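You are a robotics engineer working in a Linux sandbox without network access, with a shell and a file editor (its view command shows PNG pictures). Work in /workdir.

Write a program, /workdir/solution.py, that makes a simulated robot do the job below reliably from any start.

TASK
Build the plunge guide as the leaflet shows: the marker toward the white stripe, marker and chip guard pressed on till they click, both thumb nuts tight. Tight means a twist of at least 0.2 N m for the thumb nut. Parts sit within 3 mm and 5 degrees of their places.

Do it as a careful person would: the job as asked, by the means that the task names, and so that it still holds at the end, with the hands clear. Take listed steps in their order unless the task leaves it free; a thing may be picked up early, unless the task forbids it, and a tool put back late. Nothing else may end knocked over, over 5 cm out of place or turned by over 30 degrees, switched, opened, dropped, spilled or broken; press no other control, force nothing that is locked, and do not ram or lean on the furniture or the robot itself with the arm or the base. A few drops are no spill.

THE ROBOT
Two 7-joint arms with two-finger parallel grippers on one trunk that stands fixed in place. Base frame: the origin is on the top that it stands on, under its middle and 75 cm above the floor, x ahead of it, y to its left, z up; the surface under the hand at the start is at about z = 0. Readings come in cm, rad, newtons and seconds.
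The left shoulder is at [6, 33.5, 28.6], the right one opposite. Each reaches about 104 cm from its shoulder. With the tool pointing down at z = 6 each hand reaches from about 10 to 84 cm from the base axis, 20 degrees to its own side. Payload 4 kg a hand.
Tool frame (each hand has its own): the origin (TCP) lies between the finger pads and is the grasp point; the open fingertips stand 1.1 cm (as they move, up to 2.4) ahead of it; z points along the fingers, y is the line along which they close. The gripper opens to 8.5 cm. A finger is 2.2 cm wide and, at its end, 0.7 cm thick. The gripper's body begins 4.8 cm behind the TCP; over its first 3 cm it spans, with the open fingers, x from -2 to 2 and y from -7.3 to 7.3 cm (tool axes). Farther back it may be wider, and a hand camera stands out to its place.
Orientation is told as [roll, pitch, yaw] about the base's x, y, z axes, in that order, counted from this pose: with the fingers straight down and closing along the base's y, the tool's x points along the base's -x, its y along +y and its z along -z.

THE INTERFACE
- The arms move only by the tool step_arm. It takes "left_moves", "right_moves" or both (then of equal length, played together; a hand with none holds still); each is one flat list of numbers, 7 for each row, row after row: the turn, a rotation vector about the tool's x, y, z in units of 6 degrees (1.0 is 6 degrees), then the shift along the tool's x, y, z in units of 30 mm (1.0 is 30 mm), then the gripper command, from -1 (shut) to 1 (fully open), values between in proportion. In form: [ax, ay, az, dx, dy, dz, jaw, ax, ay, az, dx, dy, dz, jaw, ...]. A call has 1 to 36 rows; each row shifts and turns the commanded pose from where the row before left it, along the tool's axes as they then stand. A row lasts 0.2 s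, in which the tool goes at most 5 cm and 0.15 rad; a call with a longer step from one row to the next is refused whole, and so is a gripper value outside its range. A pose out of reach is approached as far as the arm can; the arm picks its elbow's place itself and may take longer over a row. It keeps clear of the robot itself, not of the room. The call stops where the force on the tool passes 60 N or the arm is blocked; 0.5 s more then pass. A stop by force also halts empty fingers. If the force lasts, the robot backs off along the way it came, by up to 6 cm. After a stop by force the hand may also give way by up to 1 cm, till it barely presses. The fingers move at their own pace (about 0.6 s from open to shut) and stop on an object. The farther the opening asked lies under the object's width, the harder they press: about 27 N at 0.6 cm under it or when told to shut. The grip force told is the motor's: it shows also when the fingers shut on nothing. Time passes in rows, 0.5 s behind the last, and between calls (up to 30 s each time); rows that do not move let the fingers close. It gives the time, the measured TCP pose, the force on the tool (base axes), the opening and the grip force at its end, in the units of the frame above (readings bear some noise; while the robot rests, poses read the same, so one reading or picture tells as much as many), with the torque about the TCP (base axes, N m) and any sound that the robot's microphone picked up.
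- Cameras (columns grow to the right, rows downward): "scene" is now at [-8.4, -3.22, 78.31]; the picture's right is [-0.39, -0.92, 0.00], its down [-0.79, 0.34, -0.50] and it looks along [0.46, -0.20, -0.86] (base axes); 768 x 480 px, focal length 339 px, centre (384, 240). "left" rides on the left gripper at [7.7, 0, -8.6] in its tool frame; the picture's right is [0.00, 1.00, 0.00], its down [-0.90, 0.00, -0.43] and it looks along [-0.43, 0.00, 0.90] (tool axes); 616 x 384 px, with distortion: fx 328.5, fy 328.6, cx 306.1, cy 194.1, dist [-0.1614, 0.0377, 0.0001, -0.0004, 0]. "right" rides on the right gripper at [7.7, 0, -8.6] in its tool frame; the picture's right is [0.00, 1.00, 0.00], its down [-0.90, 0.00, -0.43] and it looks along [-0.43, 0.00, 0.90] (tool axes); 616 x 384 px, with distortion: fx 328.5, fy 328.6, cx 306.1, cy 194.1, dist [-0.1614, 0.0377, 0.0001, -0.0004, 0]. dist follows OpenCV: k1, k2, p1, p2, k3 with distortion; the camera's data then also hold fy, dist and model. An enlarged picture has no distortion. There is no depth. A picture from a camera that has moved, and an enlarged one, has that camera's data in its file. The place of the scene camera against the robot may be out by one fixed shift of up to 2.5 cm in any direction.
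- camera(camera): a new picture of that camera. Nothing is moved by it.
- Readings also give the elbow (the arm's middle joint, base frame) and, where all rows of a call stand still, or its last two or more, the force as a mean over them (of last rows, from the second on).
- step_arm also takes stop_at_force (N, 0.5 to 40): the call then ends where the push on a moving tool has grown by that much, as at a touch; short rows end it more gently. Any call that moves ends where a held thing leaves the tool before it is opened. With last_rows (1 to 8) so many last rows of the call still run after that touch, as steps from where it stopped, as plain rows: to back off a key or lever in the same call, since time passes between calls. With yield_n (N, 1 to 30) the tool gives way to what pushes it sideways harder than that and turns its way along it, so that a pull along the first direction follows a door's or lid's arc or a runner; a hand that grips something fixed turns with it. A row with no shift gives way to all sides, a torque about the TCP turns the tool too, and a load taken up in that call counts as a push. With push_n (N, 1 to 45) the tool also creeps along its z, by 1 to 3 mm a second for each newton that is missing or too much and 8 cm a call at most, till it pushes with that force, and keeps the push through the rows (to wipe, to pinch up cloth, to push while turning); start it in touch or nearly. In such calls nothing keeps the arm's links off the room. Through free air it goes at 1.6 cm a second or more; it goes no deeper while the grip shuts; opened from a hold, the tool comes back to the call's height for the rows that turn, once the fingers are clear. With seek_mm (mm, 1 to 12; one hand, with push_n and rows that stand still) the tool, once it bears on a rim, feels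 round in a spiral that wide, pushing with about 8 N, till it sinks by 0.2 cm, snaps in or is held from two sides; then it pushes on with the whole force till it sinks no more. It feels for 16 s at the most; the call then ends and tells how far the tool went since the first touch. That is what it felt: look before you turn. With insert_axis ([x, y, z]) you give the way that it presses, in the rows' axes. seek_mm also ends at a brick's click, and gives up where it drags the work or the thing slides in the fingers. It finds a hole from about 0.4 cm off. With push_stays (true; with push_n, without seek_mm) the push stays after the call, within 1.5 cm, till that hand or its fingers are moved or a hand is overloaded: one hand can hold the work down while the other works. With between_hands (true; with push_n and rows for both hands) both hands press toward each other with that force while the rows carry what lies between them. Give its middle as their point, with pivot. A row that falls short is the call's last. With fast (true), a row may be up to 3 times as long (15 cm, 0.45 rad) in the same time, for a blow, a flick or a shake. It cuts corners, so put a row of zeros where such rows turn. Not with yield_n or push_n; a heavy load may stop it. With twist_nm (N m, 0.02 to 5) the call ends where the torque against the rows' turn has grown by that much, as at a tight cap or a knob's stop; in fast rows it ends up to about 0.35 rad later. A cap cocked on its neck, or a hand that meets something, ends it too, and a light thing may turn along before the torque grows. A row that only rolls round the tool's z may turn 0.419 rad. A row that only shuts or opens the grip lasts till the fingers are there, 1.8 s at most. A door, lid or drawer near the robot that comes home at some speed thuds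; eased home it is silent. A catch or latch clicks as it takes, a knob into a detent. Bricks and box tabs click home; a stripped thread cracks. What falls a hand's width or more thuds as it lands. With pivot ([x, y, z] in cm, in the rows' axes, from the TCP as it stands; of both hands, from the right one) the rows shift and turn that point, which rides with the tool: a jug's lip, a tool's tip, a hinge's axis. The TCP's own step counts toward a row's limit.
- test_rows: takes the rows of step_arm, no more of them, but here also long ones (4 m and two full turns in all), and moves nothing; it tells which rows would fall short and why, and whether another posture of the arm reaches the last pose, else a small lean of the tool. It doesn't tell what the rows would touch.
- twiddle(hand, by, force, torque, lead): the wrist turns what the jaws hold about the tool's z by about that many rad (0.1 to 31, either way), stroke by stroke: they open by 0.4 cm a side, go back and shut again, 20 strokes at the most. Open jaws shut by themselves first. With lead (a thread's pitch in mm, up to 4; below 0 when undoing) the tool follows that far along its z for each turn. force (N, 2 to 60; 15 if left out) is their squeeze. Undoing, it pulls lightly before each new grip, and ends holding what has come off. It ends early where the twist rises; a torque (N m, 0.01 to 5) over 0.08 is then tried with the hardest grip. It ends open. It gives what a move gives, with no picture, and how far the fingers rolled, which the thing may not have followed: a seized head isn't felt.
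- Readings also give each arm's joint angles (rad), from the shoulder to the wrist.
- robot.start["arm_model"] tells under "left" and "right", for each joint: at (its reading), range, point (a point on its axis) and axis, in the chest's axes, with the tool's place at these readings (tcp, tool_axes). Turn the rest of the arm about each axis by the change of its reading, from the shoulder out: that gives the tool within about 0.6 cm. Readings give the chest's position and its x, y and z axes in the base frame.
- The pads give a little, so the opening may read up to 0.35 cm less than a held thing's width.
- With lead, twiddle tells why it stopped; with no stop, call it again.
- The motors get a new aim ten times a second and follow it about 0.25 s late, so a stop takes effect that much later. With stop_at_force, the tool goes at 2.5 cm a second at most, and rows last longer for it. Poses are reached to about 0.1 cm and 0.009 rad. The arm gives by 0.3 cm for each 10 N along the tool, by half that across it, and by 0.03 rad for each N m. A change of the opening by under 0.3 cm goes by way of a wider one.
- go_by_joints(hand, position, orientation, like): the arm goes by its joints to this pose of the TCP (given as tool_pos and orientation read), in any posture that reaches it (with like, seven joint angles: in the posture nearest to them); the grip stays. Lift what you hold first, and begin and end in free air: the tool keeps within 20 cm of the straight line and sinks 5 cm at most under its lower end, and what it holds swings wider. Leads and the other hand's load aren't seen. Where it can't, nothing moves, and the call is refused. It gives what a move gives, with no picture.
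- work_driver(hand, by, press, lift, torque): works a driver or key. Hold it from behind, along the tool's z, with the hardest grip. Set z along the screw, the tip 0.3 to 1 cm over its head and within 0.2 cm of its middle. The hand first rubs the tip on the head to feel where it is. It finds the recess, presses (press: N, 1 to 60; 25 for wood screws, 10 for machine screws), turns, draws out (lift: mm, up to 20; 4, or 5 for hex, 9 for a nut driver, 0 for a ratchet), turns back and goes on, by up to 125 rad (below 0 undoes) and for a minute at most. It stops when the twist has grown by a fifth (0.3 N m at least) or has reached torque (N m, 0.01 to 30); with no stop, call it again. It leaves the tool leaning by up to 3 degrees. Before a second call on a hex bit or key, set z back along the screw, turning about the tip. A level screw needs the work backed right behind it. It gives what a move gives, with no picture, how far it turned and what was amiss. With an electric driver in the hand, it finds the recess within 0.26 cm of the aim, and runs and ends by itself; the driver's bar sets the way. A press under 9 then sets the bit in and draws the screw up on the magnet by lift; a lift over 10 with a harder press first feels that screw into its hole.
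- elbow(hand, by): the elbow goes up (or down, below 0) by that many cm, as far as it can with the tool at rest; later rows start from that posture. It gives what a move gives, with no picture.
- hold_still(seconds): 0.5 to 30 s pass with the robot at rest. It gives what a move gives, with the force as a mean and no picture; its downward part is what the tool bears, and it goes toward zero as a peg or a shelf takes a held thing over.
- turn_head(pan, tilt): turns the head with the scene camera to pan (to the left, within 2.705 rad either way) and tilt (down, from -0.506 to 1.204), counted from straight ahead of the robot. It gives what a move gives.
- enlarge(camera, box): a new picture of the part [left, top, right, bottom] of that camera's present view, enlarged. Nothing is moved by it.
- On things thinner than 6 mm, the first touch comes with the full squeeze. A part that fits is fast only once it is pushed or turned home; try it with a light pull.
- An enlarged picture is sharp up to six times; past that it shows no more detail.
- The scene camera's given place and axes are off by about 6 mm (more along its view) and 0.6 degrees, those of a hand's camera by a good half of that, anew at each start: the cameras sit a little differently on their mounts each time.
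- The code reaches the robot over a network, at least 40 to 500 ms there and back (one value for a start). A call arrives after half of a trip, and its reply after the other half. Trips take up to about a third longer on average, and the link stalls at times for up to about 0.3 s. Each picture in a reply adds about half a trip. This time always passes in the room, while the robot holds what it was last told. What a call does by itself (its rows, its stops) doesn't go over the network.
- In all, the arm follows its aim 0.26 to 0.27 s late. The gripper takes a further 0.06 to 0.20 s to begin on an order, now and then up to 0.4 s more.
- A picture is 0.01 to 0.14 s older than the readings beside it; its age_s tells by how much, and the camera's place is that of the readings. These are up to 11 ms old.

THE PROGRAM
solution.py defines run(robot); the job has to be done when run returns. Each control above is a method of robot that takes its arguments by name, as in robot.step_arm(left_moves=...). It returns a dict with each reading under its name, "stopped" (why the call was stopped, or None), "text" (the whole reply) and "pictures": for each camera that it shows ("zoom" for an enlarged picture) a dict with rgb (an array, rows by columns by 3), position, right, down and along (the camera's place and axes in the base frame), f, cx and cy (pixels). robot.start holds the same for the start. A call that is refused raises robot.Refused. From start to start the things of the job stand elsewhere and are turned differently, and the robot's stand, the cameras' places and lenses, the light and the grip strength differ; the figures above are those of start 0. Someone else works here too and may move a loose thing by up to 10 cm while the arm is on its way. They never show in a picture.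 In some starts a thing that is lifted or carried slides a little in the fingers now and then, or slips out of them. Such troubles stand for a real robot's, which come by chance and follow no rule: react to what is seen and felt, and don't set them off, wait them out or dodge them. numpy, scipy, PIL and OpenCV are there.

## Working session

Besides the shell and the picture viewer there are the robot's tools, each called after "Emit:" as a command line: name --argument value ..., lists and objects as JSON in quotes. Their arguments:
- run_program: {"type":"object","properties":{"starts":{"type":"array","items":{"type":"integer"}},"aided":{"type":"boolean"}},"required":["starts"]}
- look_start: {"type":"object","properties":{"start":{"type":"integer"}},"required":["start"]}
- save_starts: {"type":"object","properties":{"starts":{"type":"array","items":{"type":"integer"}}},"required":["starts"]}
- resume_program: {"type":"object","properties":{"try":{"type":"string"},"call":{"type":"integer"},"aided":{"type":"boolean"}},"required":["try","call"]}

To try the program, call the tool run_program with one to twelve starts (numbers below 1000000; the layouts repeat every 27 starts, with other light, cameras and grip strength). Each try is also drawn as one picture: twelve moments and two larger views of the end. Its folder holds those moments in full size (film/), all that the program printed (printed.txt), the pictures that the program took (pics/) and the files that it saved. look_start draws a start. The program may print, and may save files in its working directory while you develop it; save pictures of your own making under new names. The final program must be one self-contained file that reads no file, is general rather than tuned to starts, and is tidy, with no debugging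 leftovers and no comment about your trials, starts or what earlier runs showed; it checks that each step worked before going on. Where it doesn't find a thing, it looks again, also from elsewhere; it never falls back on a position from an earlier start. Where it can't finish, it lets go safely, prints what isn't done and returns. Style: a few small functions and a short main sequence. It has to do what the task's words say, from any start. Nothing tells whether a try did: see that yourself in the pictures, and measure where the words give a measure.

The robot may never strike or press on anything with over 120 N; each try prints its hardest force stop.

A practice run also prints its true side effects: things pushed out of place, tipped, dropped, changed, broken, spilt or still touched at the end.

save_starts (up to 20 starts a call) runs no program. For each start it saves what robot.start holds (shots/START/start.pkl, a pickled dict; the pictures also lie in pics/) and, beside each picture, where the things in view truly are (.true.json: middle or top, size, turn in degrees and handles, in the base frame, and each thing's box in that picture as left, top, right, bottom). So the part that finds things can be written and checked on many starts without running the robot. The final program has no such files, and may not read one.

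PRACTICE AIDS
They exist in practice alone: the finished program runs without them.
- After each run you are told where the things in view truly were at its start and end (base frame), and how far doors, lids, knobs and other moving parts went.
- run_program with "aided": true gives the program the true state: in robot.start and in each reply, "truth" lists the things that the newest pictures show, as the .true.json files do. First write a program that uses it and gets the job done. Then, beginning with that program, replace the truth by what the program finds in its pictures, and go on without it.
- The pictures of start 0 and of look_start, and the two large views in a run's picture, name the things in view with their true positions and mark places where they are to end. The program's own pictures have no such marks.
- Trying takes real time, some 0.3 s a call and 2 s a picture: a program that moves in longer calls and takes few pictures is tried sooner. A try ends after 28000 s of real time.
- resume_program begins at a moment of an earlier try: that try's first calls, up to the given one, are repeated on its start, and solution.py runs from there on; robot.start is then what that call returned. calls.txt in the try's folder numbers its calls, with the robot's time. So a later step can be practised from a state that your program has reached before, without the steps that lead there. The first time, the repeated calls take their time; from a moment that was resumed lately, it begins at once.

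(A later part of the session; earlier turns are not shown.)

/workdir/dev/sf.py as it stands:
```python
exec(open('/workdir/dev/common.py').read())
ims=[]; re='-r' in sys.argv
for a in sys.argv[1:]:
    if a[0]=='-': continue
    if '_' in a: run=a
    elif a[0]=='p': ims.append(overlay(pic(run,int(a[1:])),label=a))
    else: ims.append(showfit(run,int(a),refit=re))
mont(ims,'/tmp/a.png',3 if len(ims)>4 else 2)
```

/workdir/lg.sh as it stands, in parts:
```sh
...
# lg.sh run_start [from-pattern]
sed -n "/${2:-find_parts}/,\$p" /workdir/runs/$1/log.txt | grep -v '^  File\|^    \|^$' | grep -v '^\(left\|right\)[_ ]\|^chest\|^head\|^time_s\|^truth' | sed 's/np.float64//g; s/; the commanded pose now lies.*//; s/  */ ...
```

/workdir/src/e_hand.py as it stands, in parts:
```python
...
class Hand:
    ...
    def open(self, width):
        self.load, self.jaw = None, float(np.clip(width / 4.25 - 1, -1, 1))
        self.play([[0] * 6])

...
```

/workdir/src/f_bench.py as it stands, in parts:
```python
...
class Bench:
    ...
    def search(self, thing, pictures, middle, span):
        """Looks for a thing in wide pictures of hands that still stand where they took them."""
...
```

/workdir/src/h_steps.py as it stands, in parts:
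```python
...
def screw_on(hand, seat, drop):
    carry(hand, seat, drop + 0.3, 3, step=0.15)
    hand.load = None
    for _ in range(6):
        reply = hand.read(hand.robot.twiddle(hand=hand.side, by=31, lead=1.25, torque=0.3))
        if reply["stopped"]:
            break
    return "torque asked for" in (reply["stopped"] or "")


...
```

Emit:
run_program --starts '[0,1,2,3,4,5,6,7,8,9,10,13]' --aided true

```text
start 0: the program ran to its end; ended at 559 s after 310 calls; force stops 0; side effects: none; picture: runs/012_start0/film.png
truly, at the start (base frame, cm): plunge guide base middle [27.4, -0.9, 8.6], turned -59.0 degrees; drill bush middle [12.7, 8.2, 1.4], turned -89.0 degrees; green spring middle [34.3, 14.3, 2.8], turned -78.0 degrees; green spring middle [39.4, 17.2, 2.8], turned -45.0 degrees; guide carriage middle [8.2, -13.9, 1.5], turned -124.0 degrees; flanged bearing middle [27.4, 27.3, 1.2], turned -72.0 degrees; drill spindle middle [36.2, 26.1, 7.8], turned -66.0 degrees; guide bridge middle [28.2, -32.7, 1.6], turned -25.0 degrees; chip guard middle [24.6, 17.3, 1.7], turned -121.0 degrees; thumb nut middle [39.7, -12.7, 0.9], turned -93.0 degrees; thumb nut middle [33.3, -22.5, 0.9], turned -89.0 degrees; leaflet middle [53.6, -8.7, 13.3], turned -92.0 degrees; spindle stand middle [36.3, 26.0, 3.0], turned -66.0 degrees; bridge rest middle [28.2, -32.7, 0.5], turned -27.0 degrees
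truly, at the end (base frame, cm): plunge guide base middle [27.4, -0.9, 8.6], turned -59.0 degrees; drill bush middle [27.4, -0.9, 1.8], turned -89.0 degrees; green spring middle [24.6, 3.8, 4.6], turned -74.0 degrees; green spring middle [30.2, -5.7, 4.6], turned -75.0 degrees; guide carriage middle [26.0, -1.7, 8.8], turned -59.0 degrees; flanged bearing middle [27.4, -0.9, 10.3], turned -29.0 degrees; drill spindle middle [27.5, -0.9, 9.7], turned -119.0 degrees; guide bridge middle [27.4, -0.9, 15.6], turned -59.0 degrees; chip guard middle [27.4, -0.9, 3.5], turned -121.0 degrees; tracking marker middle [24.0, -2.9, 10.2], turned 85.0 degrees; thumb nut middle [30.2, -5.6, 17.8], turned 146.0 degrees; thumb nut middle [24.6, 3.8, 17.8], turned 48.0 degrees

start 1: the program ran to its end; ended at 566 s after 312 calls; force stops 0; side effects: none; picture: runs/012_start1/film.png
truly, at the start (base frame, cm): plunge guide base middle [21.8, 0.5, 8.6], turned -97.0 degrees; drill bush middle [12.3, 6.8, 1.4], turned -95.0 degrees; green spring middle [28.7, 14.6, 2.8], turned -65.0 degrees; green spring middle [16.8, 14.4, 2.8], turned -56.0 degrees; guide carriage middle [16.8, -18.8, 1.5], turned -73.0 degrees; flanged bearing middle [10.7, 22.7, 1.2], turned -69.0 degrees; drill spindle middle [27.2, 32.2, 7.8], turned -83.0 degrees; guide bridge middle [29.5, -36.9, 1.6], turned -16.0 degrees; chip guard middle [9.0, 14.4, 1.7], turned -108.0 degrees; tracking marker middle [13.3, -31.4, 1.7], turned -84.0 degrees; thumb nut middle [29.0, -13.3, 0.9], turned -87.0 degrees; thumb nut middle [26.9, -22.4, 0.9], turned -69.0 degrees; leaflet middle [50.3, -2.5, 13.3], turned -111.0 degrees; spindle stand middle [27.2, 32.1, 3.0], turned -83.0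 degrees; bridge rest middle [29.5, -36.9, 0.5], turned -18.0 degrees
truly, at the end (base frame, cm): plunge guide base middle [21.8, 0.5, 8.6], turned -97.0 degrees; drill bush middle [21.8, 0.5, 1.8], turned -148.0 degrees; green spring middle [21.1, -5.0, 4.6], turned -61.0 degrees; green spring middle [22.6, 6.0, 4.6], turned -75.0 degrees; guide carriage middle [20.2, 0.7, 8.8], turned -97.0 degrees; flanged bearing middle [21.8, 0.5, 10.3], turned 14.0 degrees; drill spindle middle [21.8, 0.4, 9.7], turned -157.0 degrees; guide bridge middle [21.8, 0.5, 15.6], turned -97.0 degrees; chip guard middle [21.8, 0.5, 3.5], turned -130.0 degrees; tracking marker middle [17.9, 1.0, 10.2], turned -151.0 degrees; thumb nut middle [22.5, 6.0, 17.8], turned 10.0 degrees; thumb nut middle [21.1, -5.0, 17.8], turned 47.0 degrees

start 2: the program ran to its end; ended at 294 s after 181 calls; force stops 0; side effects: none; picture: runs/012_start2/film.png
truly, at the start (base frame, cm): plunge guide base middle [23.5, -1.7, 8.6], turned -97.0 degrees; drill bush middle [21.4, 14.2, 1.4], turned -82.0 degrees; green spring middle [27.3, 14.9, 2.8], turned -83.0 degrees; green spring middle [29.9, 19.4, 2.8], turned -10.0 degrees; guide carriage middle [19.0, -21.0, 1.5], turned -80.0 degrees; flanged bearing middle [11.6, 26.1, 1.2], turned -118.0 degrees; drill spindle middle [30.5, 27.4, 7.8], turned -110.0 degrees; guide bridge middle [19.7, -34.2, 1.6], turned 12.0 degrees; chip guard middle [9.8, 11.5, 1.7], turned -90.0 degrees; tracking marker middle [27.7, -28.4, 1.7], turned -94.0 degrees; thumb nut middle [30.4, -16.4, 0.9], turned -101.0 degrees; thumb nut middle [31.9, -22.2, 0.9], turned -105.0 degrees; leaflet middle [52.5, 0.8, 13.3], turned -72.0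 degrees; spindle stand middle [30.5, 27.3, 3.0], turned -110.0 degrees; bridge rest middle [19.7, -34.2, 0.5], turned 10.0 degrees
truly, at the end (base frame, cm): plunge guide base middle [23.5, -1.7, 8.6], turned -97.0 degrees; drill bush middle [23.5, -1.7, 1.8], turned -89.0 degrees; green spring middle [24.1, 3.8, 4.6], turned -67.0 degrees; green spring middle [22.8, -7.2, 4.6], turned -26.0 degrees; guide carriage middle [21.9, -1.5, 8.8], turned -97.0 degrees; flanged bearing middle [11.6, 26.1, 1.2], turned -118.0 degrees; drill spindle middle [30.5, 27.4, 7.8], turned -110.0 degrees; guide bridge middle [19.7, -34.2, 1.6], turned 12.0 degrees; chip guard middle [23.5, -1.7, 3.5], turned -142.0 degrees; tracking marker middle [19.5, -1.2, 10.2], turned -11.0 degrees; thumb nut middle [30.4, -16.4, 0.9], turned -101.0 degrees; thumb nut middle [31.9, -22.2, 0.9], turned -105.0 degrees; spindle stand middle [30.5, 27.3, 3.0], turned -110.0 degrees; bridge rest middle [19.7, -34.2, 0.5], turned 10.0 degrees; leaflet middle [52.5, 0.8, 13.3], turned -72.0 degrees
the marker isn't seen in its place
1, in g
    try: r = f(*a, **k)
             ~^^^^^^^^^
  File "solution.py", line 996, in put
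    return inspect(bench, hand, part, seat)
  File "solution.py", line 1010, in inspect
    raise Trouble(f"the {part.name} isn't seen in its place")
<run_path>.Trouble: the marker isn't seen in its place

start 3: the program ran to its end; ended at 276 s after 188 calls; force stops 0; side effects: none; picture: runs/012_start3/film.png
truly, at the start (base frame, cm): plunge guide base middle [23.4, 8.2, 8.6], turned -93.0 degrees; drill bush middle [12.4, 10.6, 1.4], turned -65.0 degrees; green spring middle [22.5, 22.0, 2.8], turned -72.0 degrees; green spring middle [33.1, 18.4, 2.8], turned -25.0 degrees; guide carriage middle [22.6, -9.9, 1.5], turned -93.0 degrees; drill spindle middle [37.1, 34.4, 7.8], turned -52.0 degrees; guide bridge middle [28.3, -24.3, 1.6], turned 12.0 degrees; chip guard middle [8.0, 18.7, 1.7], turned -96.0 degrees; tracking marker middle [13.2, -27.7, 1.7], turned -127.0 degrees; thumb nut middle [34.2, -2.3, 0.9], turned -106.0 degrees; thumb nut middle [30.4, -7.7, 0.9], turned -82.0 degrees; spindle stand middle [37.2, 34.3, 3.0], turned -52.0 degrees; leaflet middle [51.8, 4.4, 13.3], turned -102.0 degrees; bridge rest middle [28.3, -24.3, 0.5], turned 10.0 degrees
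truly, at the end (base frame, cm): plunge guide base middle [23.4, 8.2, 8.6], turned -93.0 degrees; drill bush middle [23.5, 8.2, 1.8], turned -95.0 degrees; green spring middle [28.2, 20.9, 1.2], turned -102.0 degrees; green spring middle [33.1, 18.4, 2.8], turned -25.0 degrees; guide carriage middle [22.6, -9.9, 1.5], turned -93.0 degrees; flanged bearing middle [16.3, 43.0, 1.2], turned -89.0 degrees; drill spindle middle [37.1, 34.4, 7.8], turned -52.0 degrees; guide bridge middle [28.3, -24.3, 1.6], turned 12.0 degrees; chip guard middle [23.4, 8.2, 3.5], turned -84.0 degrees; tracking marker middle [13.2, -27.7, 1.7], turned -127.0 degrees; thumb nut middle [34.2, -2.3, 0.9], turned -106.0 degrees; thumb nut middle [30.4, -7.7, 0.9], turned -82.0 degrees; spindle stand middle [37.2, 34.3, 3.0], turned -52.0 degrees; leaflet middle [51.8, 4.4, 13.3], turned -102.0 degrees
the spring slipped out
the spring isn't where it was
the spring isn't where it was
the spring isn't where it was
the spring isn't where it was
the spring isn't where it was
, in run
    try: _run(_Robot(robot))
         ~~~~^^^^^^^^^^^^^^^
  File "solution.py", line 1043, in run
    install(bench, part)
    ~~~~~~~^^^^^^^^^^^^^
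  File "solution.py", line 1036, in install
    raise Trouble(f"the {part.name} isn't in place")
<run_path>.Trouble: the spring isn't in place

start 4: the program ran to its end; ended at 664 s after 377 calls; force stops 0; side effects: none; picture: runs/012_start4/film.png
truly, at the start (base frame, cm): plunge guide base middle [20.9, 19.7, 8.6], turned -92.0 degrees; drill bush middle [15.4, 34.1, 1.4], turned -101.0 degrees; green spring middle [30.4, 19.5, 2.8], turned -69.0 degrees; green spring middle [21.1, 34.3, 2.8], turned -19.0 degrees; guide carriage middle [16.6, 1.1, 1.5], turned -111.0 degrees; drill spindle middle [38.4, 34.8, 7.8], turned -51.0 degrees; guide bridge middle [20.1, -12.1, 1.6], turned -12.0 degrees; chip guard middle [23.8, 44.2, 1.7], turned -103.0 degrees; tracking marker middle [11.3, -22.7, 1.7], turned -85.0 degrees; thumb nut middle [29.9, 6.8, 0.9], turned -98.0 degrees; thumb nut middle [31.6, -5.4, 0.9], turned -86.0 degrees; leaflet middle [48.0, 5.1, 13.3], turned -94.0 degrees; spindle stand middle [38.5, 34.7, 3.0], turned -51.0 degrees; bridge rest middle [20.1, -12.1, 0.5], turned -14.0 degrees
truly, at the end (base frame, cm): plunge guide base middle [20.9, 19.8, 8.6], turned -92.0 degrees; drill bush middle [20.9, 19.7, 1.8], turned -32.0 degrees; green spring middle [21.0, 25.2, 4.6], turned -64.0 degrees; green spring middle [20.6, 14.2, 4.6], turned -58.0 degrees; guide carriage middle [19.3, 19.8, 8.8], turned -93.0 degrees; flanged bearing middle [20.9, 19.7, 10.3], turned -152.0 degrees; drill spindle middle [20.8, 19.7, 9.7], turned -116.0 degrees; guide bridge middle [20.9, 19.7, 15.6], turned -92.0 degrees; chip guard middle [20.9, 19.8, 3.5], turned -105.0 degrees; tracking marker middle [16.9, 19.9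, 10.2], turned -132.0 degrees; thumb nut middle [20.6, 14.3, 17.8], turned 56.0 degrees; thumb nut middle [21.1, 25.2, 17.8], turned 86.0 degrees
the fingers missed the drill bush

start 5: the program ran to its end; ended at 205 s after 96 calls; force stops 0; side effects: guide guard is still touched; picture: runs/012_start5/film.png
truly, at the start (base frame, cm): plunge guide base middle [26.5, 18.1, 8.6], turned -80.0 degrees; drill bush middle [14.0, 26.7, 1.4], turned -80.0 degrees; green spring middle [30.8, 30.6, 2.8], turned -75.0 degrees; green spring middle [20.8, 33.1, 2.8], turned 8.0 degrees; guide carriage middle [16.0, -0.8, 1.5], turned -86.0 degrees; drill spindle middle [36.4, 43.8, 7.8], turned -85.0 degrees; guide bridge middle [25.9, -16.2, 1.6], turned -4.0 degrees; chip guard middle [26.5, 41.2, 1.7], turned -54.0 degrees; tracking marker middle [30.7, -10.6, 1.7], turned -119.0 degrees; thumb nut middle [30.8, 4.0, 0.9], turned -121.0 degrees; thumb nut middle [30.2, -4.7, 0.9], turned -101.0 degrees; leaflet middle [50.5, 14.9, 13.3], turned -103.0 degrees; spindle stand middle [36.4, 43.7, 3.0], turned -85.0 degrees; bridge rest middle [25.9, -16.2, 0.5], turned -6.0 degrees
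truly, at the end (base frame, cm): plunge guide base middle [26.5, 18.1, 8.6], turned -80.0 degrees; drill bush middle [26.5, 18.1, 1.8], turned -30.0 degrees; green spring middle [30.8, 30.6, 2.8], turned -75.0 degrees; green spring middle [20.8, 33.1, 2.8], turned 8.0 degrees; guide carriage middle [16.0, -0.8, 1.5], turned -86.0 degrees; flanged bearing middle [16.0, 51.0, 1.2], turned -92.0 degrees; drill spindle middle [36.4, 43.8, 7.8], turned -85.0 degrees; guide bridge middle [25.9, -16.2, 1.6], turned -4.0 degrees; chip guard middle [26.5, 41.2, 9.8], turned -54.0 degrees; tracking marker middle [30.7, -10.6, 1.7], turned -119.0 degrees; thumb nut middle [30.8, 4.0, 0.9], turned -121.0 degrees; thumb nut middle [30.2, -4.7, 0.9], turned -101.0 degrees; spindle stand middle [36.4, 43.7, 3.0], turned -85.0 degrees; leaflet middle [50.5, 14.9, 13.3], turned -103.0 degrees
the left arm has no free way
^^^^^^^^^^^^^^^^^^^^^^^^
  File "solution.py", line 655, in go
    hand.travel(goal, self.obstacles(hand))
    ~~~~~~~~~~~^^^^^^^^^^^^^^^^^^^^^^^^^^^^
  File "solution.py", line 608, in travel
    raise Trouble(f"the {self.side} arm has no free way")
<run_path>.Trouble: the left arm has no free way

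start 6: the program ran to its end; ended at 178 s after 91 calls; force stops 0; side effects: guide guard is still touched; picture: runs/012_start6/film.png
truly, at the start (base frame, cm): plunge guide base middle [26.0, 19.8, 8.6], turned -91.0 degrees; drill bush middle [16.3, 28.2, 1.4], turned -114.0 degrees; green spring middle [33.3, 34.0, 2.8], turned -71.0 degrees; green spring middle [21.5, 35.2, 2.8], turned 2.0 degrees; guide carriage middle [12.4, 10.5, 1.5], turned -89.0 degrees; drill spindle middle [36.3, 48.0, 7.8], turned -107.0 degrees; guide bridge middle [29.8, -13.2, 1.6], turned 0.0 degrees; chip guard middle [24.9, 44.9, 1.7], turned -64.0 degrees; tracking marker middle [12.8, -20.3, 1.7], turned -104.0 degrees; thumb nut middle [25.8, 7.7, 0.9], turned -85.0 degrees; thumb nut middle [28.5, 2.8, 0.9], turned -55.0 degrees; spindle stand middle [36.3, 47.9, 3.0], turned -107.0 degrees; leaflet middle [51.7, 19.3, 13.3], turned -100.0 degrees; bridge rest middle [29.8, -13.2, 0.5], turned -2.0 degrees
truly, at the end (base frame, cm): plunge guide base middle [26.0, 19.8, 8.6], turned -91.0 degrees; drill bush middle [26.0, 19.8, 1.8], turned -130.0 degrees; green spring middle [33.3, 34.0, 2.8], turned -71.0 degrees; green spring middle [21.5, 35.2, 2.8], turned 2.0 degrees; guide carriage middle [12.4, 10.5, 1.5], turned -89.0 degrees; flanged bearing middle [13.7, 48.5, 1.2], turned -117.0 degrees; drill spindle middle [36.3, 48.0, 7.8], turned -107.0 degrees; guide bridge middle [29.8, -13.2, 1.6], turned 0.0 degrees; chip guard middle [24.7, 45.0, 9.8], turned -64.0 degrees; tracking marker middle [12.8, -20.3, 1.7], turned -104.0 degrees; thumb nut middle [25.8, 7.7, 0.9], turned -85.0 degrees; thumb nut middle [28.5, 2.8, 0.9], turned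 -55.0 degrees; spindle stand middle [36.3, 47.9, 3.0], turned -107.0 degrees; leaflet middle [51.7, 19.3, 13.3], turned -100.0 degrees
the left arm has no free way
^^^^^^^^^^^^^^^^^^^^^^^^
  File "solution.py", line 655, in go
    hand.travel(goal, self.obstacles(hand))
    ~~~~~~~~~~~^^^^^^^^^^^^^^^^^^^^^^^^^^^^
  File "solution.py", line 608, in travel
    raise Trouble(f"the {self.side} arm has no free way")
<run_path>.Trouble: the left arm has no free way

start 7: the program ran to its end; ended at 46 s after 17 calls; force stops 0; side effects: none; picture: runs/012_start7/film.png
truly, at the start (base frame, cm): plunge guide base middle [23.1, -10.8, 8.6], turned -108.0 degrees; drill bush middle [7.8, -6.2, 1.4], turned -73.0 degrees; green spring middle [34.1, -5.8, 2.8], turned -88.0 degrees; green spring middle [25.8, 11.5, 2.8], turned 1.0 degrees; guide carriage middle [18.6, -32.9, 1.5], turned -96.0 degrees; flanged bearing middle [7.5, 15.6, 1.2], turned -62.0 degrees; drill spindle middle [33.6, 18.8, 7.8], turned -125.0 degrees; guide bridge middle [37.7, -43.0, 1.6], turned 16.0 degrees; chip guard middle [18.1, 6.4, 1.7], turned -65.0 degrees; tracking marker middle [24.5, -53.1, 1.7], turned -68.0 degrees; thumb nut middle [31.6, -26.7, 0.9], turned -93.0 degrees; thumb nut middle [31.4, -33.5, 0.9], turned -64.0 degrees; leaflet middle [51.6, -14.8, 13.3], turned -96.0 degrees; bridge rest middle [37.7, -43.0, 0.5], turned 14.0 degrees; spindle stand middle [33.5, 18.8, 3.0], turned -125.0 degrees
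truly, at the end (base frame, cm): plunge guide base middle [23.1, -10.8, 8.6], turned -108.0 degrees; drill bush middle [7.8, -6.2, 1.4], turned -73.0 degrees; green spring middle [34.1, -5.8, 2.8], turned -88.0 degrees; green spring middle [25.8, 11.5, 2.8], turned 1.0 degrees; guide carriage middle [18.6, -32.9, 1.5], turned -96.0 degrees; flanged bearing middle [7.5, 15.6, 1.2], turned -62.0 degrees; drill spindle middle [33.6, 18.8, 7.8], turned -125.0 degrees; guide bridge middle [37.7, -43.0, 1.6], turned 16.0 degrees; chip guard middle [18.1, 6.4, 1.7], turned -65.0 degrees; tracking marker middle [24.5, -53.1, 1.7], turned -68.0 degrees; thumb nut middle [31.6, -26.7, 0.9], turned -93.0 degrees; thumb nut middle [31.4, -33.5, 0.9], turned -64.0 degrees; leaflet middle [51.6, -14.8, 13.3], turned -96.0 degrees; spindle stand middle [33.5, 18.8, 3.0], turned -125.0 degrees
^^^^^^^^^^^^^^^^^^^^^^^^
  File "solution.py", line 655, in go
    hand.travel(goal, self.obstacles(hand))
    ~~~~~~~~~~~^^^^^^^^^^^^^^^^^^^^^^^^^^^^
  File "solution.py", line 608, in travel
    raise Trouble(f"the {self.side} arm has no free way")
<run_path>.Trouble: the left arm has no free way

start 8: the program ran to its end; ended at 284 s after 165 calls; force stops 0; side effects: none; picture: runs/012_start8/film.png
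truly, at the start (base frame, cm): plunge guide base middle [25.6, 2.3, 8.6], turned -88.0 degrees; drill bush middle [22.0, 15.4, 1.4], turned -61.0 degrees; green spring middle [16.6, 19.6, 2.8], turned -56.0 degrees; green spring middle [29.8, 23.7, 2.8], turned 12.0 degrees; guide carriage middle [22.0, -16.4, 1.5], turned -88.0 degrees; flanged bearing middle [17.3, 36.6, 1.2], turned -101.0 degrees; drill spindle middle [32.0, 33.3, 7.8], turned -57.0 degrees; guide bridge middle [33.6, -31.6, 1.6], turned 1.0 degrees; chip guard middle [8.5, 14.9, 1.7], turned -58.0 degrees; tracking marker middle [30.6, -25.2, 1.7], turned -61.0 degrees; thumb nut middle [29.8, -12.0, 0.9], turned -72.0 degrees; thumb nut middle [35.5, -13.5, 0.9], turned -119.0 degrees; spindle stand middle [32.0, 33.2, 3.0], turned -57.0 degrees; leaflet middle [49.0, 1.9, 13.3], turned -91.0 degrees; bridge rest middle [33.6, -31.6, 0.5], turned -1.0 degrees
truly, at the end (base frame, cm): plunge guide base middle [25.6, 2.3, 8.6], turned -88.0 degrees; drill bush middle [25.6, 2.3, 1.8], turned -88.0 degrees; green spring middle [16.6, 19.6, 2.8], turned -56.0 degrees; green spring middle [29.8, 23.7, 2.8], turned 12.0 degrees; guide carriage middle [22.0, -16.4, 1.5], turned -88.0 degrees; flanged bearing middle [17.3, 36.6, 1.2], turned -101.0 degrees; drill spindle middle [32.0, 33.3, 7.8], turned -57.0 degrees; guide bridge middle [33.6, -31.6, 1.6], turned 1.0 degrees; chip guard middle [15.1, 7.3, 1.7], turned -50.0 degrees; tracking marker middle [30.6, -25.2, 1.7], turned -61.0 degrees; thumb nut middle [29.8, -12.0, 0.9], turned -72.0 degrees; thumb nut middle [35.5, -13.5, 0.9], turned -119.0 degrees; spindle stand middle [32.0, 33.2, 3.0], turned -57.0 degrees; leaflet middle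 [49.0, 1.9, 13.3], turned -91.0 degrees
the chip guard isn't well in the fingers
the chip guard isn't well in the fingers
the chip guard isn't well in the fingers
the chip guard isn't well in the fingers
the chip guard isn't well in the fingers
the fingers missed the chip guard
 run
    try: _run(_Robot(robot))
         ~~~~^^^^^^^^^^^^^^^
  File "solution.py", line 1043, in run
    install(bench, part)
    ~~~~~~~^^^^^^^^^^^^^
  File "solution.py", line 1036, in install
    raise Trouble(f"the {part.name} isn't in place")
<run_path>.Trouble: the chip guard isn't in place

start 9: the program ran to its end; ended at 371 s after 218 calls; force stops 0; side effects: none; picture: runs/012_start9/film.png
truly, at the start (base frame, cm): plunge guide base middle [20.0, 19.5, 8.6], turned -70.0 degrees; drill bush middle [19.7, 33.3, 1.4], turned -107.0 degrees; green spring middle [32.1, 24.4, 2.8], turned -60.0 degrees; green spring middle [28.6, 36.4, 2.8], turned -50.0 degrees; guide carriage middle [12.1, -2.7, 1.5], turned -78.0 degrees; drill spindle middle [30.6, 49.6, 7.8], turned -71.0 degrees; guide bridge middle [13.2, -16.2, 1.6], turned 4.0 degrees; chip guard middle [21.7, 39.9, 1.7], turned -67.0 degrees; tracking marker middle [25.7, -15.2, 1.7], turned -89.0 degrees; thumb nut middle [21.7, 2.2, 0.9], turned -59.0 degrees; thumb nut middle [32.1, -2.0, 0.9], turned -52.0 degrees; spindle stand middle [30.7, 49.5, 3.0], turned -71.0 degrees; leaflet middle [52.0, 32.0, 13.3], turned -96.0 degrees; bridge rest middle [13.2, -16.2, 0.5], turned 2.0 degrees
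truly, at the end (base frame, cm): plunge guide base middle [20.0, 19.5, 8.6], turned -70.0 degrees; drill bush middle [20.0, 19.6, 1.8], turned 19.0 degrees; green spring middle [18.1, 24.7, 4.6], turned -100.0 degrees; green spring middle [21.9, 14.3, 4.6], turned -69.0 degrees; guide carriage middle [18.5, 19.0, 8.8], turned -70.0 degrees; flanged bearing middle [21.4, 50.0, 1.2], turned -101.0 degrees; drill spindle middle [30.6, 49.6, 7.8], turned -71.0 degrees; guide bridge middle [13.2, -16.2, 1.6], turned 4.0 degrees; chip guard middle [20.0, 19.5, 3.5], turned -16.0 degrees; tracking marker middle [16.3, 18.2, 10.2], turned -114.0 degrees; thumb nut middle [21.7, 2.2, 0.9], turned -59.0 degrees; thumb nut middle [32.1, -2.0, 0.9], turned -52.0 degrees; bridge rest middle [13.2, -16.2, 0.5], turned 2.0 degrees; spindle stand middle [30.7, 49.5, 3.0], turned -71.0 degrees
the marker isn't seen in its place
1, in g
    try: r = f(*a, **k)
             ~^^^^^^^^^
  File "solution.py", line 996, in put
    return inspect(bench, hand, part, seat)
  File "solution.py", line 1010, in inspect
    raise Trouble(f"the {part.name} isn't seen in its place")
<run_path>.Trouble: the marker isn't seen in its place

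start 10: the program ran to its end; ended at 669 s after 377 calls; force stops 0; side effects: none; picture: runs/012_start10/film.png
truly, at the start (base frame, cm): plunge guide base middle [24.5, 7.8, 8.6], turned -91.0 degrees; drill bush middle [14.1, 13.3, 1.4], turned -112.0 degrees; green spring middle [30.6, 23.7, 2.8], turned -58.0 degrees; green spring middle [14.2, 21.4, 2.8], turned 17.0 degrees; guide carriage middle [12.4, -6.6, 1.5], turned -88.0 degrees; flanged bearing middle [17.2, 38.0, 1.2], turned -67.0 degrees; drill spindle middle [29.4, 41.3, 7.8], turned -83.0 degrees; guide bridge middle [36.0, -21.8, 1.6], turned -11.0 degrees; chip guard middle [23.7, 24.0, 1.7], turned -84.0 degrees; tracking marker middle [27.0, -27.9, 1.7], turned -59.0 degrees; thumb nut middle [29.1, -6.4, 0.9], turned -111.0 degrees; thumb nut middle [40.2, -9.5, 0.9], turned -63.0 degrees; leaflet middle [51.8, 16.6, 13.3], turned -93.0 degrees; spindle stand middle [29.4, 41.2, 3.0], turned -83.0 degrees; bridge rest middle [36.0, -21.8, 0.5], turned -13.0 degrees
truly, at the end (base frame, cm): plunge guide base middle [24.4, 7.5, 8.6], turned -93.0 degrees; drill bush middle [24.4, 7.5, 1.8], turned -146.0 degrees; green spring middle [24.6, 13.0, 4.6], turned -44.0 degrees; green spring middle [24.2, 2.1, 4.6], turned 72.0 degrees; guide carriage middle [22.8, 7.6, 8.8], turned -93.0 degrees; flanged bearing middle [24.4, 7.6, 10.3], turned 20.0 degrees; drill spindle middle [24.4, 7.6, 9.7], turned -152.0 degrees; guide bridge middle [24.4, 7.5, 15.6], turned -93.0 degrees; chip guard middle [24.4, 7.5, 3.5], turned -85.0 degrees; tracking marker middle [20.4, 7.7, 10.2], turned -167.0 degrees; thumb nut middle [24.7, 13.0, 17.8], turned 52.0 degrees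; thumb nut middle [31.8, 15.4, 1.3], turned 16.0 degrees; leaflet middle [51.8, 16.6, 13.3], turned -93.0 degrees; spindle stand middle [29.4, 41.2, 3.0], turned -83.0 degrees; bridge rest middle [35.9, -21.9, 0.5], turned -13.0 degrees
the thumb nut slipped out
the fingers missed the thumb nut
the fingers missed the thumb nut
the fingers missed the thumb nut
the fingers missed the thumb nut
the fingers missed the thumb nut
n run
    try: _run(_Robot(robot))
         ~~~~^^^^^^^^^^^^^^^
  File "solution.py", line 1043, in run
    install(bench, part)
    ~~~~~~~^^^^^^^^^^^^^
  File "solution.py", line 1036, in install
    raise Trouble(f"the {part.name} isn't in place")
<run_path>.Trouble: the thumb nut isn't in place

start 13: the program ran to its end; ended at 588 s after 303 calls; force stops 0; side effects: none; picture: runs/012_start13/film.png
truly, at the start (base frame, cm): plunge guide base middle [24.2, 10.8, 8.6], turned -87.0 degrees; drill bush middle [14.2, 16.5, 1.4], turned -75.0 degrees; green spring middle [25.7, 23.2, 2.8], turned -76.0 degrees; green spring middle [14.4, 29.2, 2.8], turned -54.0 degrees; guide carriage middle [13.0, -7.8, 1.5], turned -95.0 degrees; flanged bearing middle [19.5, 43.0, 1.2], turned -117.0 degrees; drill spindle middle [28.4, 36.6, 7.8], turned -89.0 degrees; guide bridge middle [17.2, -20.1, 1.6], turned 11.0 degrees; chip guard middle [29.6, 29.3, 1.7], turned -86.0 degrees; tracking marker middle [25.1, -27.8, 1.7], turned -121.0 degrees; thumb nut middle [24.2, -2.0, 0.9], turned -72.0 degrees; thumb nut middle [28.1, -16.8, 0.9], turned -121.0 degrees; leaflet middle [49.3, 11.1, 13.3], turned -74.0 degrees; spindle stand middle [28.4, 36.4, 3.0], turned -89.0 degrees; bridge rest middle [17.2, -20.1,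 0.5], turned 9.0 degrees
truly, at the end (base frame, cm): plunge guide base middle [24.3, 10.8, 8.6], turned -87.0 degrees; drill bush middle [24.4, 10.8, 1.8], turned -71.0 degrees; green spring middle [24.7, 5.3, 4.6], turned -59.0 degrees; green spring middle [24.0, 16.3, 4.6], turned -41.0 degrees; guide carriage middle [22.8, 10.7, 8.8], turned -87.0 degrees; flanged bearing middle [24.4, 10.8, 10.3], turned -131.0 degrees; drill spindle middle [24.4, 10.9, 9.7], turned -160.0 degrees; guide bridge middle [24.3, 10.8, 15.6], turned -87.0 degrees; chip guard middle [24.3, 10.8, 3.5], turned 21.0 degrees; tracking marker middle [20.4, 10.6, 10.2], turned 137.0 degrees; thumb nut middle [24.0, 16.3, 17.8], turned 30.0 degrees; thumb nut middle [24.6, 5.3, 17.8], turned -17.0 degrees
```

```bash
cd /workdir && cat > dev/odd.py <<'E'
import sys,re,glob
# odd.py RUNPREFIX [starts]: unusual lines
for d in sorted(glob.glob(f'/workdir/runs/{sys.argv[1]}_start*'),key=lambda d:int(d.split('start')[-1])):
    if sys.argv[2:] and d.split('start')[-1] not in sys.argv[2:]: continue
    print('==',d.split('/')[-1]); cal=0; last=None; n=0
    for l in open(d+'/log.txt'):
        l=re.sub(r'\s+',' ',l.replace('np.float64','')).strip(); l=re.sub(r' cpu [\d.]+$|; the commanded.*','',l); l=re.sub(r'^\[(\d+) \d+s\]',r'\1',l)
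        if 'plan ' in l: cal=1
        m=re.search(r'fit#\d+ (.*?) [lr] ([\d.]+) .*?(?:true-off \[(.*?)\]|$)',l); show=False
        if m:
            off=max(map(abs,map(float,m[3].split()))) if m[3] else 0
            show=cal and (float(m[2])<.68 or off>.3); l=re.sub(r' at \[.*?\]| \[[-\d. ]*\](?= true)','',l)
        elif re.search('TROUBLE|SLID|REFUSED|press|False|limit|END|NOTE',l): show=True
        elif 'heard' in l and 'snap' not in l: show=True
        elif '> ' in l and 'stopped' in l and not l.endswith('F') and 'torque asked' not in l: show=True
        elif 'lower' in l and max(map(abs,map(float,re.search(r'off \[(.*?)\]',l)[1].split()[:2])))>.13: show=True
        if show:
            n+=1
            if n<=int(__import__('os').environ.get('N',14)): print('  ',l[:170])
E
N=9 python3 dev/odd.py 012
```

```text
== 012_start0
   62 SLID [ 0.08 -0.03 0.05] [-0. 0. 0.]
   106 SLID [0.05 0.03 0.06] [ 0. -0.3 0. ]
   156 SLID [ 0.05 -0.06 0.01] [-0. -0.3 -0. ]
   177 REFUSED go_by_joints it found no way there; nothing moved
   180 SLID [-0.06 -0.11 -0.02] [0.1 0.2 0. ]
   184 press left done 8 z 12.19
   203 SLID [0.04 0.03 0.01] [ 0. 0.1 -0. ]
   207 > step_arm the right tool went since the first touch: [0.06, -0.12, 0.0] | stopped in row 5 (right hand): it sank and bears again, or is held from two sides
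   207 press right done 12 z 12.84
== 012_start1
   54 SLID [0.08 0.01 0.01] [-0. -0.3 -0. ]
   120 fit#49 spring r 0.96 d [-0.14 -0. 0.3 ] true-off [0.04 0.22 0.33] tilt 0
   120 fit#50 spring r 0.97 d [-0.09 0.01 0.03] true-off [0.07 0.28 0.46] tilt 0
   145 SLID [ 0.07 -0.05 -0.04] [0. 0.2 0. ]
   166 REFUSED go_by_joints it found no way there; nothing moved
   168 SLID [0.04 0.05 0.04] [-0.1 -0.2 -0. ]
   233 SLID [-0.1 -0. -0.04] [-0.1 1.2 0. ]
   256 SLID [-0.04 -0.04 0.05] [-0. -0.5 0. ]
   279 SLID [-0.02 0.03 -0.05] [-0.1 -0.1 -0. ]
== 012_start2
   100 fit#43 spring r 0.92 d [-0.07 -0.01 0.02] true-off [0.14 0.25 0.56] tilt 0
   124 fit#49 spring r 0.97 d [-0.02 0.02 0.06] true-off [0.22 0.09 0.34] tilt 0
   124 fit#50 spring r 0.96 d [-0.12 0.02 -0.02] true-off [0.23 0.1 0.37] tilt 0
   173 SLID [0.05 0.03 0.27] [ 0.2 -0.2 0. ]
   181 fit#65 marker l 0.34 d [0.07 0.02 0.77] true-off [-0.14 -0.02 0.75] tilt 0
   181 put left TROUBLE the marker isn't seen in its place
   181 END real 365
== 012_start3
   77 SLID [-0.02 0.03 0.03] [ 0.1 0.9 -0. ]
   94 take right spring TROUBLE the spring slipped out
   101 fit#41 spring l 0.51 d [0.01 0. 0. ] true-off [2.14 0.08 1.55] tilt 90
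   102 fit#42 spring l 0.56 d [0.04 0.03 0. ] true-off [-0.56 0.48 1.55] tilt 90
   103 fit#43 spring r 0.27 d [-0.02 -0.02 0. ] true-off [-2.18 -0.25 -0.05] tilt 0
   104 fit#44 spring r 0.33 d [ 0.03 -0.01 0. ] true-off [-0.62 -1.98 1.55] tilt 90
   108 fit#45 spring r 0.42 d [-0.06 -0.03 0. ] true-off [-1. 1.29 1.55] tilt 90
   108 take right spring TROUBLE the spring isn't where it was
   115 fit#46 spring l 0.57 d [0.04 0.05 0. ] true-off [-0.56 0.5 1.55] tilt 90
== 012_start4
   47 take right drill bush TROUBLE the fingers missed the drill bush
   67 REFUSED go_by_joints it found no way there; nothing moved
   69 SLID [ 0.06 -0.03 0.08] [-0.1 -0.1 -0. ]
   110 SLID [-0. 0.05 -0.03] [ 0.1 -0.3 0. ]
   130 fit#48 chip guard r 0.70 d [ 0.05 -0.01 -0.01] true-off [-0.22 0.23 0.38] tilt 0
   130 SLID [ 0.04 -0.09 0.01] [-0. 0.1 0. ]
   152 fit#55 spring r 0.96 d [-0.04 0.02 -0.04] true-off [0.1 0.25 0.46] tilt 0
   177 fit#61 spring r 0.93 d [-0.14 -0. 0.15] true-off [0.02 0.15 0.5 ] tilt 1
   177 fit#62 spring r 0.94 d [-0.05 0. -0.01] true-off [0.03 0.16 0.53] tilt 1
== 012_start5
   77 SLID [ 0.05 -0.03 0.02] [-0. 0.1 0. ]
   96 set_down left TROUBLE the left arm has no free way
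   96 END real 263
== 012_start6
   72 SLID [ 0.06 -0.01 0.01] [-0. -0.2 -0. ]
   91 set_down left TROUBLE the left arm has no free way
   91 END real 242
== 012_start7
   17 calibrate left TROUBLE the left arm has no free way
   17 END real 78
== 012_start8
   72 fit#33 chip guard r 0.25 d [-0.04 -0.03 0. ] true-off [0.01 0.08 0. ] tilt 0
   72 take right chip guard TROUBLE the chip guard isn't well in the fingers
   90 fit#36 chip guard r 0.17 d [-0.06 -0.03 0. ] true-off [0.09 0.08 0. ] tilt 0
   90 take right chip guard TROUBLE the chip guard isn't well in the fingers
   110 fit#39 chip guard r 0.23 d [-0.05 -0.01 0. ] true-off [0.04 0.08 0. ] tilt 0
   110 take right chip guard TROUBLE the chip guard isn't well in the fingers
   128 fit#42 chip guard r 0.23 d [0.02 0.04 0. ] true-off [ 0.03 -0.06 0. ] tilt 0
   128 take right chip guard TROUBLE the chip guard isn't well in the fingers
   146 fit#45 chip guard r 0.29 d [0.08 0.03 0. ] true-off [ 0.02 -0.08 0. ] tilt 0
== 012_start9
   54 SLID [ 0.01 0.08 -0.01] [-0. -0.1 -0. ]
   113 SLID [ 0.07 -0.04 0.02] [-0. 0.1 0. ]
   159 fit#60 spring r 0.97 d [-0.17 0.01 0.09] true-off [0.17 0.08 0.37] tilt 1
   159 SLID [-0.17 0.01 0.09] [-0.2 1. 0. ]
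   185 SLID [0.07 0.01 0.02] [-0. -0. 0.1]
   210 SLID [-0.01 0.03 -0.05] [-0. -0.5 -0. ]
   218 fit#76 marker r 0.37 d [ 0.06 -0.09 0.61] true-off [-0.16 -0.05 0.58] tilt 0
   218 put right TROUBLE the marker isn't seen in its place
   218 END real 449
== 012_start10
   96 fit#43 spring r 0.97 d [-0.11 0.01 0.07] true-off [0.05 0.14 0.35] tilt 0
   96 SLID [-0.11 0.01 0.37] [ 0. -1.5 0. ]
   101 lower right done True off [0.08 0.16 4.69] (4.8,)
   147 SLID [ 0.03 -0.02 0. ] [ 0. -0.1 -0. ]
   170 SLID [ 0.04 -0.07 0. ] [ 0.1 -0.1 0. ]
   194 SLID [0.07 0.06 0.08] [ 0. -0. 0.]
   218 fit#77 spindle l 0.69 d [-0.33 -0.06 -0.04] true-off [ 0. -0.09 0.36] tilt 1
   218 SLID [-0.14 -0.06 -0.3 ] [-0.1 0. 0. ]
   241 SLID [-0.05 -0.09 0.02] [-0. 0.2 -0.1]
== 012_start13
   80 press right done 8 z 5.13
   126 fit#51 spring r 0.94 d [-0.06 -0.01 0.04] true-off [0.1 0.3 0.43] tilt 1
   126 SLID [-0.06 -0.02 0.17] [ 0.2 -0.6 0. ]
   174 SLID [0.01 0.06 0.03] [ 0.2 -0.1 0. ]
   197 SLID [ 0.03 -0.06 -0. ] [-0. -0.2 -0. ]
   245 SLID [0.04 0.04 0.03] [-0. -0.1 -0.1]
   303 END real 666
```

```bash
cd /workdir && grep -A8 "slipped" runs/012_start10/log.txt | grep "fit#" | head -3 | cut -c1-160; grep -B7 "slipped" runs/012_start10/log.txt | cut -c1-200;  grep -B4 "slipped" runs/012_start3/log.txt | cut -c1-250; python3 dev/sf.py 012_start2 65 012_start9 76 012_start8 32 33 012_start3 42 012_start10 $(grep -A8 "slipped" runs/012_start10/log.txt | grep -o "fit#[0-9]*" | head -1 | cut -c5-)
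```

```text
[290 535s]   fit#97 thumb nut l 0.55 at [32.22 13.34  0.  ] d [-0.03  0.04  0.  ] [0. 0. 0.] true-off [ 0.32 -0.26 -0.5 ] tilt 90
[291 535s]   fit#98 thumb nut r 0.46 at [32.02 13.18  0.  ] d [-0.01  0.01  0.  ] [0. 0. 0.] true-off [ 0.12 -0.42 -0.5 ] tilt 90
[296 541s]   fit#99 thumb nut l 0.50 at [31.93 13.7   0.  ] d [0.   0.03 0.  ] [0. 0. 0.] true-off [ 0.03  0.1  -0.5 ] tilt 90
[273 508s] find_parts done  cpu 0.0
[273 508s] plan thumb nut done right 0 cost 1.9 via None cpu 0.2
[277 515s]   fit#94 thumb nut r 0.97 at [40.21 -9.53  0.  ] d [0.03 0.03 0.  ] [0. 0. 0.] true-off [ 0.01 -0.03  0.  ] tilt 0
[282 521s]   fit#95 thumb nut r 0.97 at [40.2  -9.56  0.  ] d [0.03 0.   0.  ] [0. 0. 0.] true-off [ 0.   -0.06 -0.1 ] tilt 1
[282 521s]   fit#96 thumb nut r 0.99 at [40.22 -9.52  0.06] d [-0.05  0.    0.06] [ 0.  0. -0.] true-off [ 0.02 -0.02 -0.04] tilt 1
[283 524s] take right thumb nut done w 2.6 q [ 0.6  0.5  0.   1.9 -0.   0.7 -0.7] cpu 0.4
[285 528s]   > go_by_joints heard: thud | stopped (right hand): the held thing left the tool; the commanded pose is now the measured one
[285 528s] put right TROUBLE the thumb nut slipped out
[85 158s] plan spring done right 0 cost 1.3 via None cpu 0.1
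[88 161s]   fit#38 spring r 0.96 at [22.44 21.99  0.  ] d [ 0.06 -0.01  0.  ] [0. 0. 0.] true-off [-0.06 -0.01 -0.05] tilt 0
[93 166s]   fit#39 spring r 0.90 at [22.37 22.02  0.  ] d [ 0.05 -0.02  0.  ] [0. 0. 0.] true-off [-0.03  0.02 -0.05] tilt 0
[93 166s]   fit#40 spring r 0.90 at [22.38 22.02 -0.  ] d [-0.    0.01 -0.  ] [0.1 0.1 0. ] true-off [-0.03  0.02 -0.05] tilt 0
[94 168s] take right spring TROUBLE the spring slipped out
```

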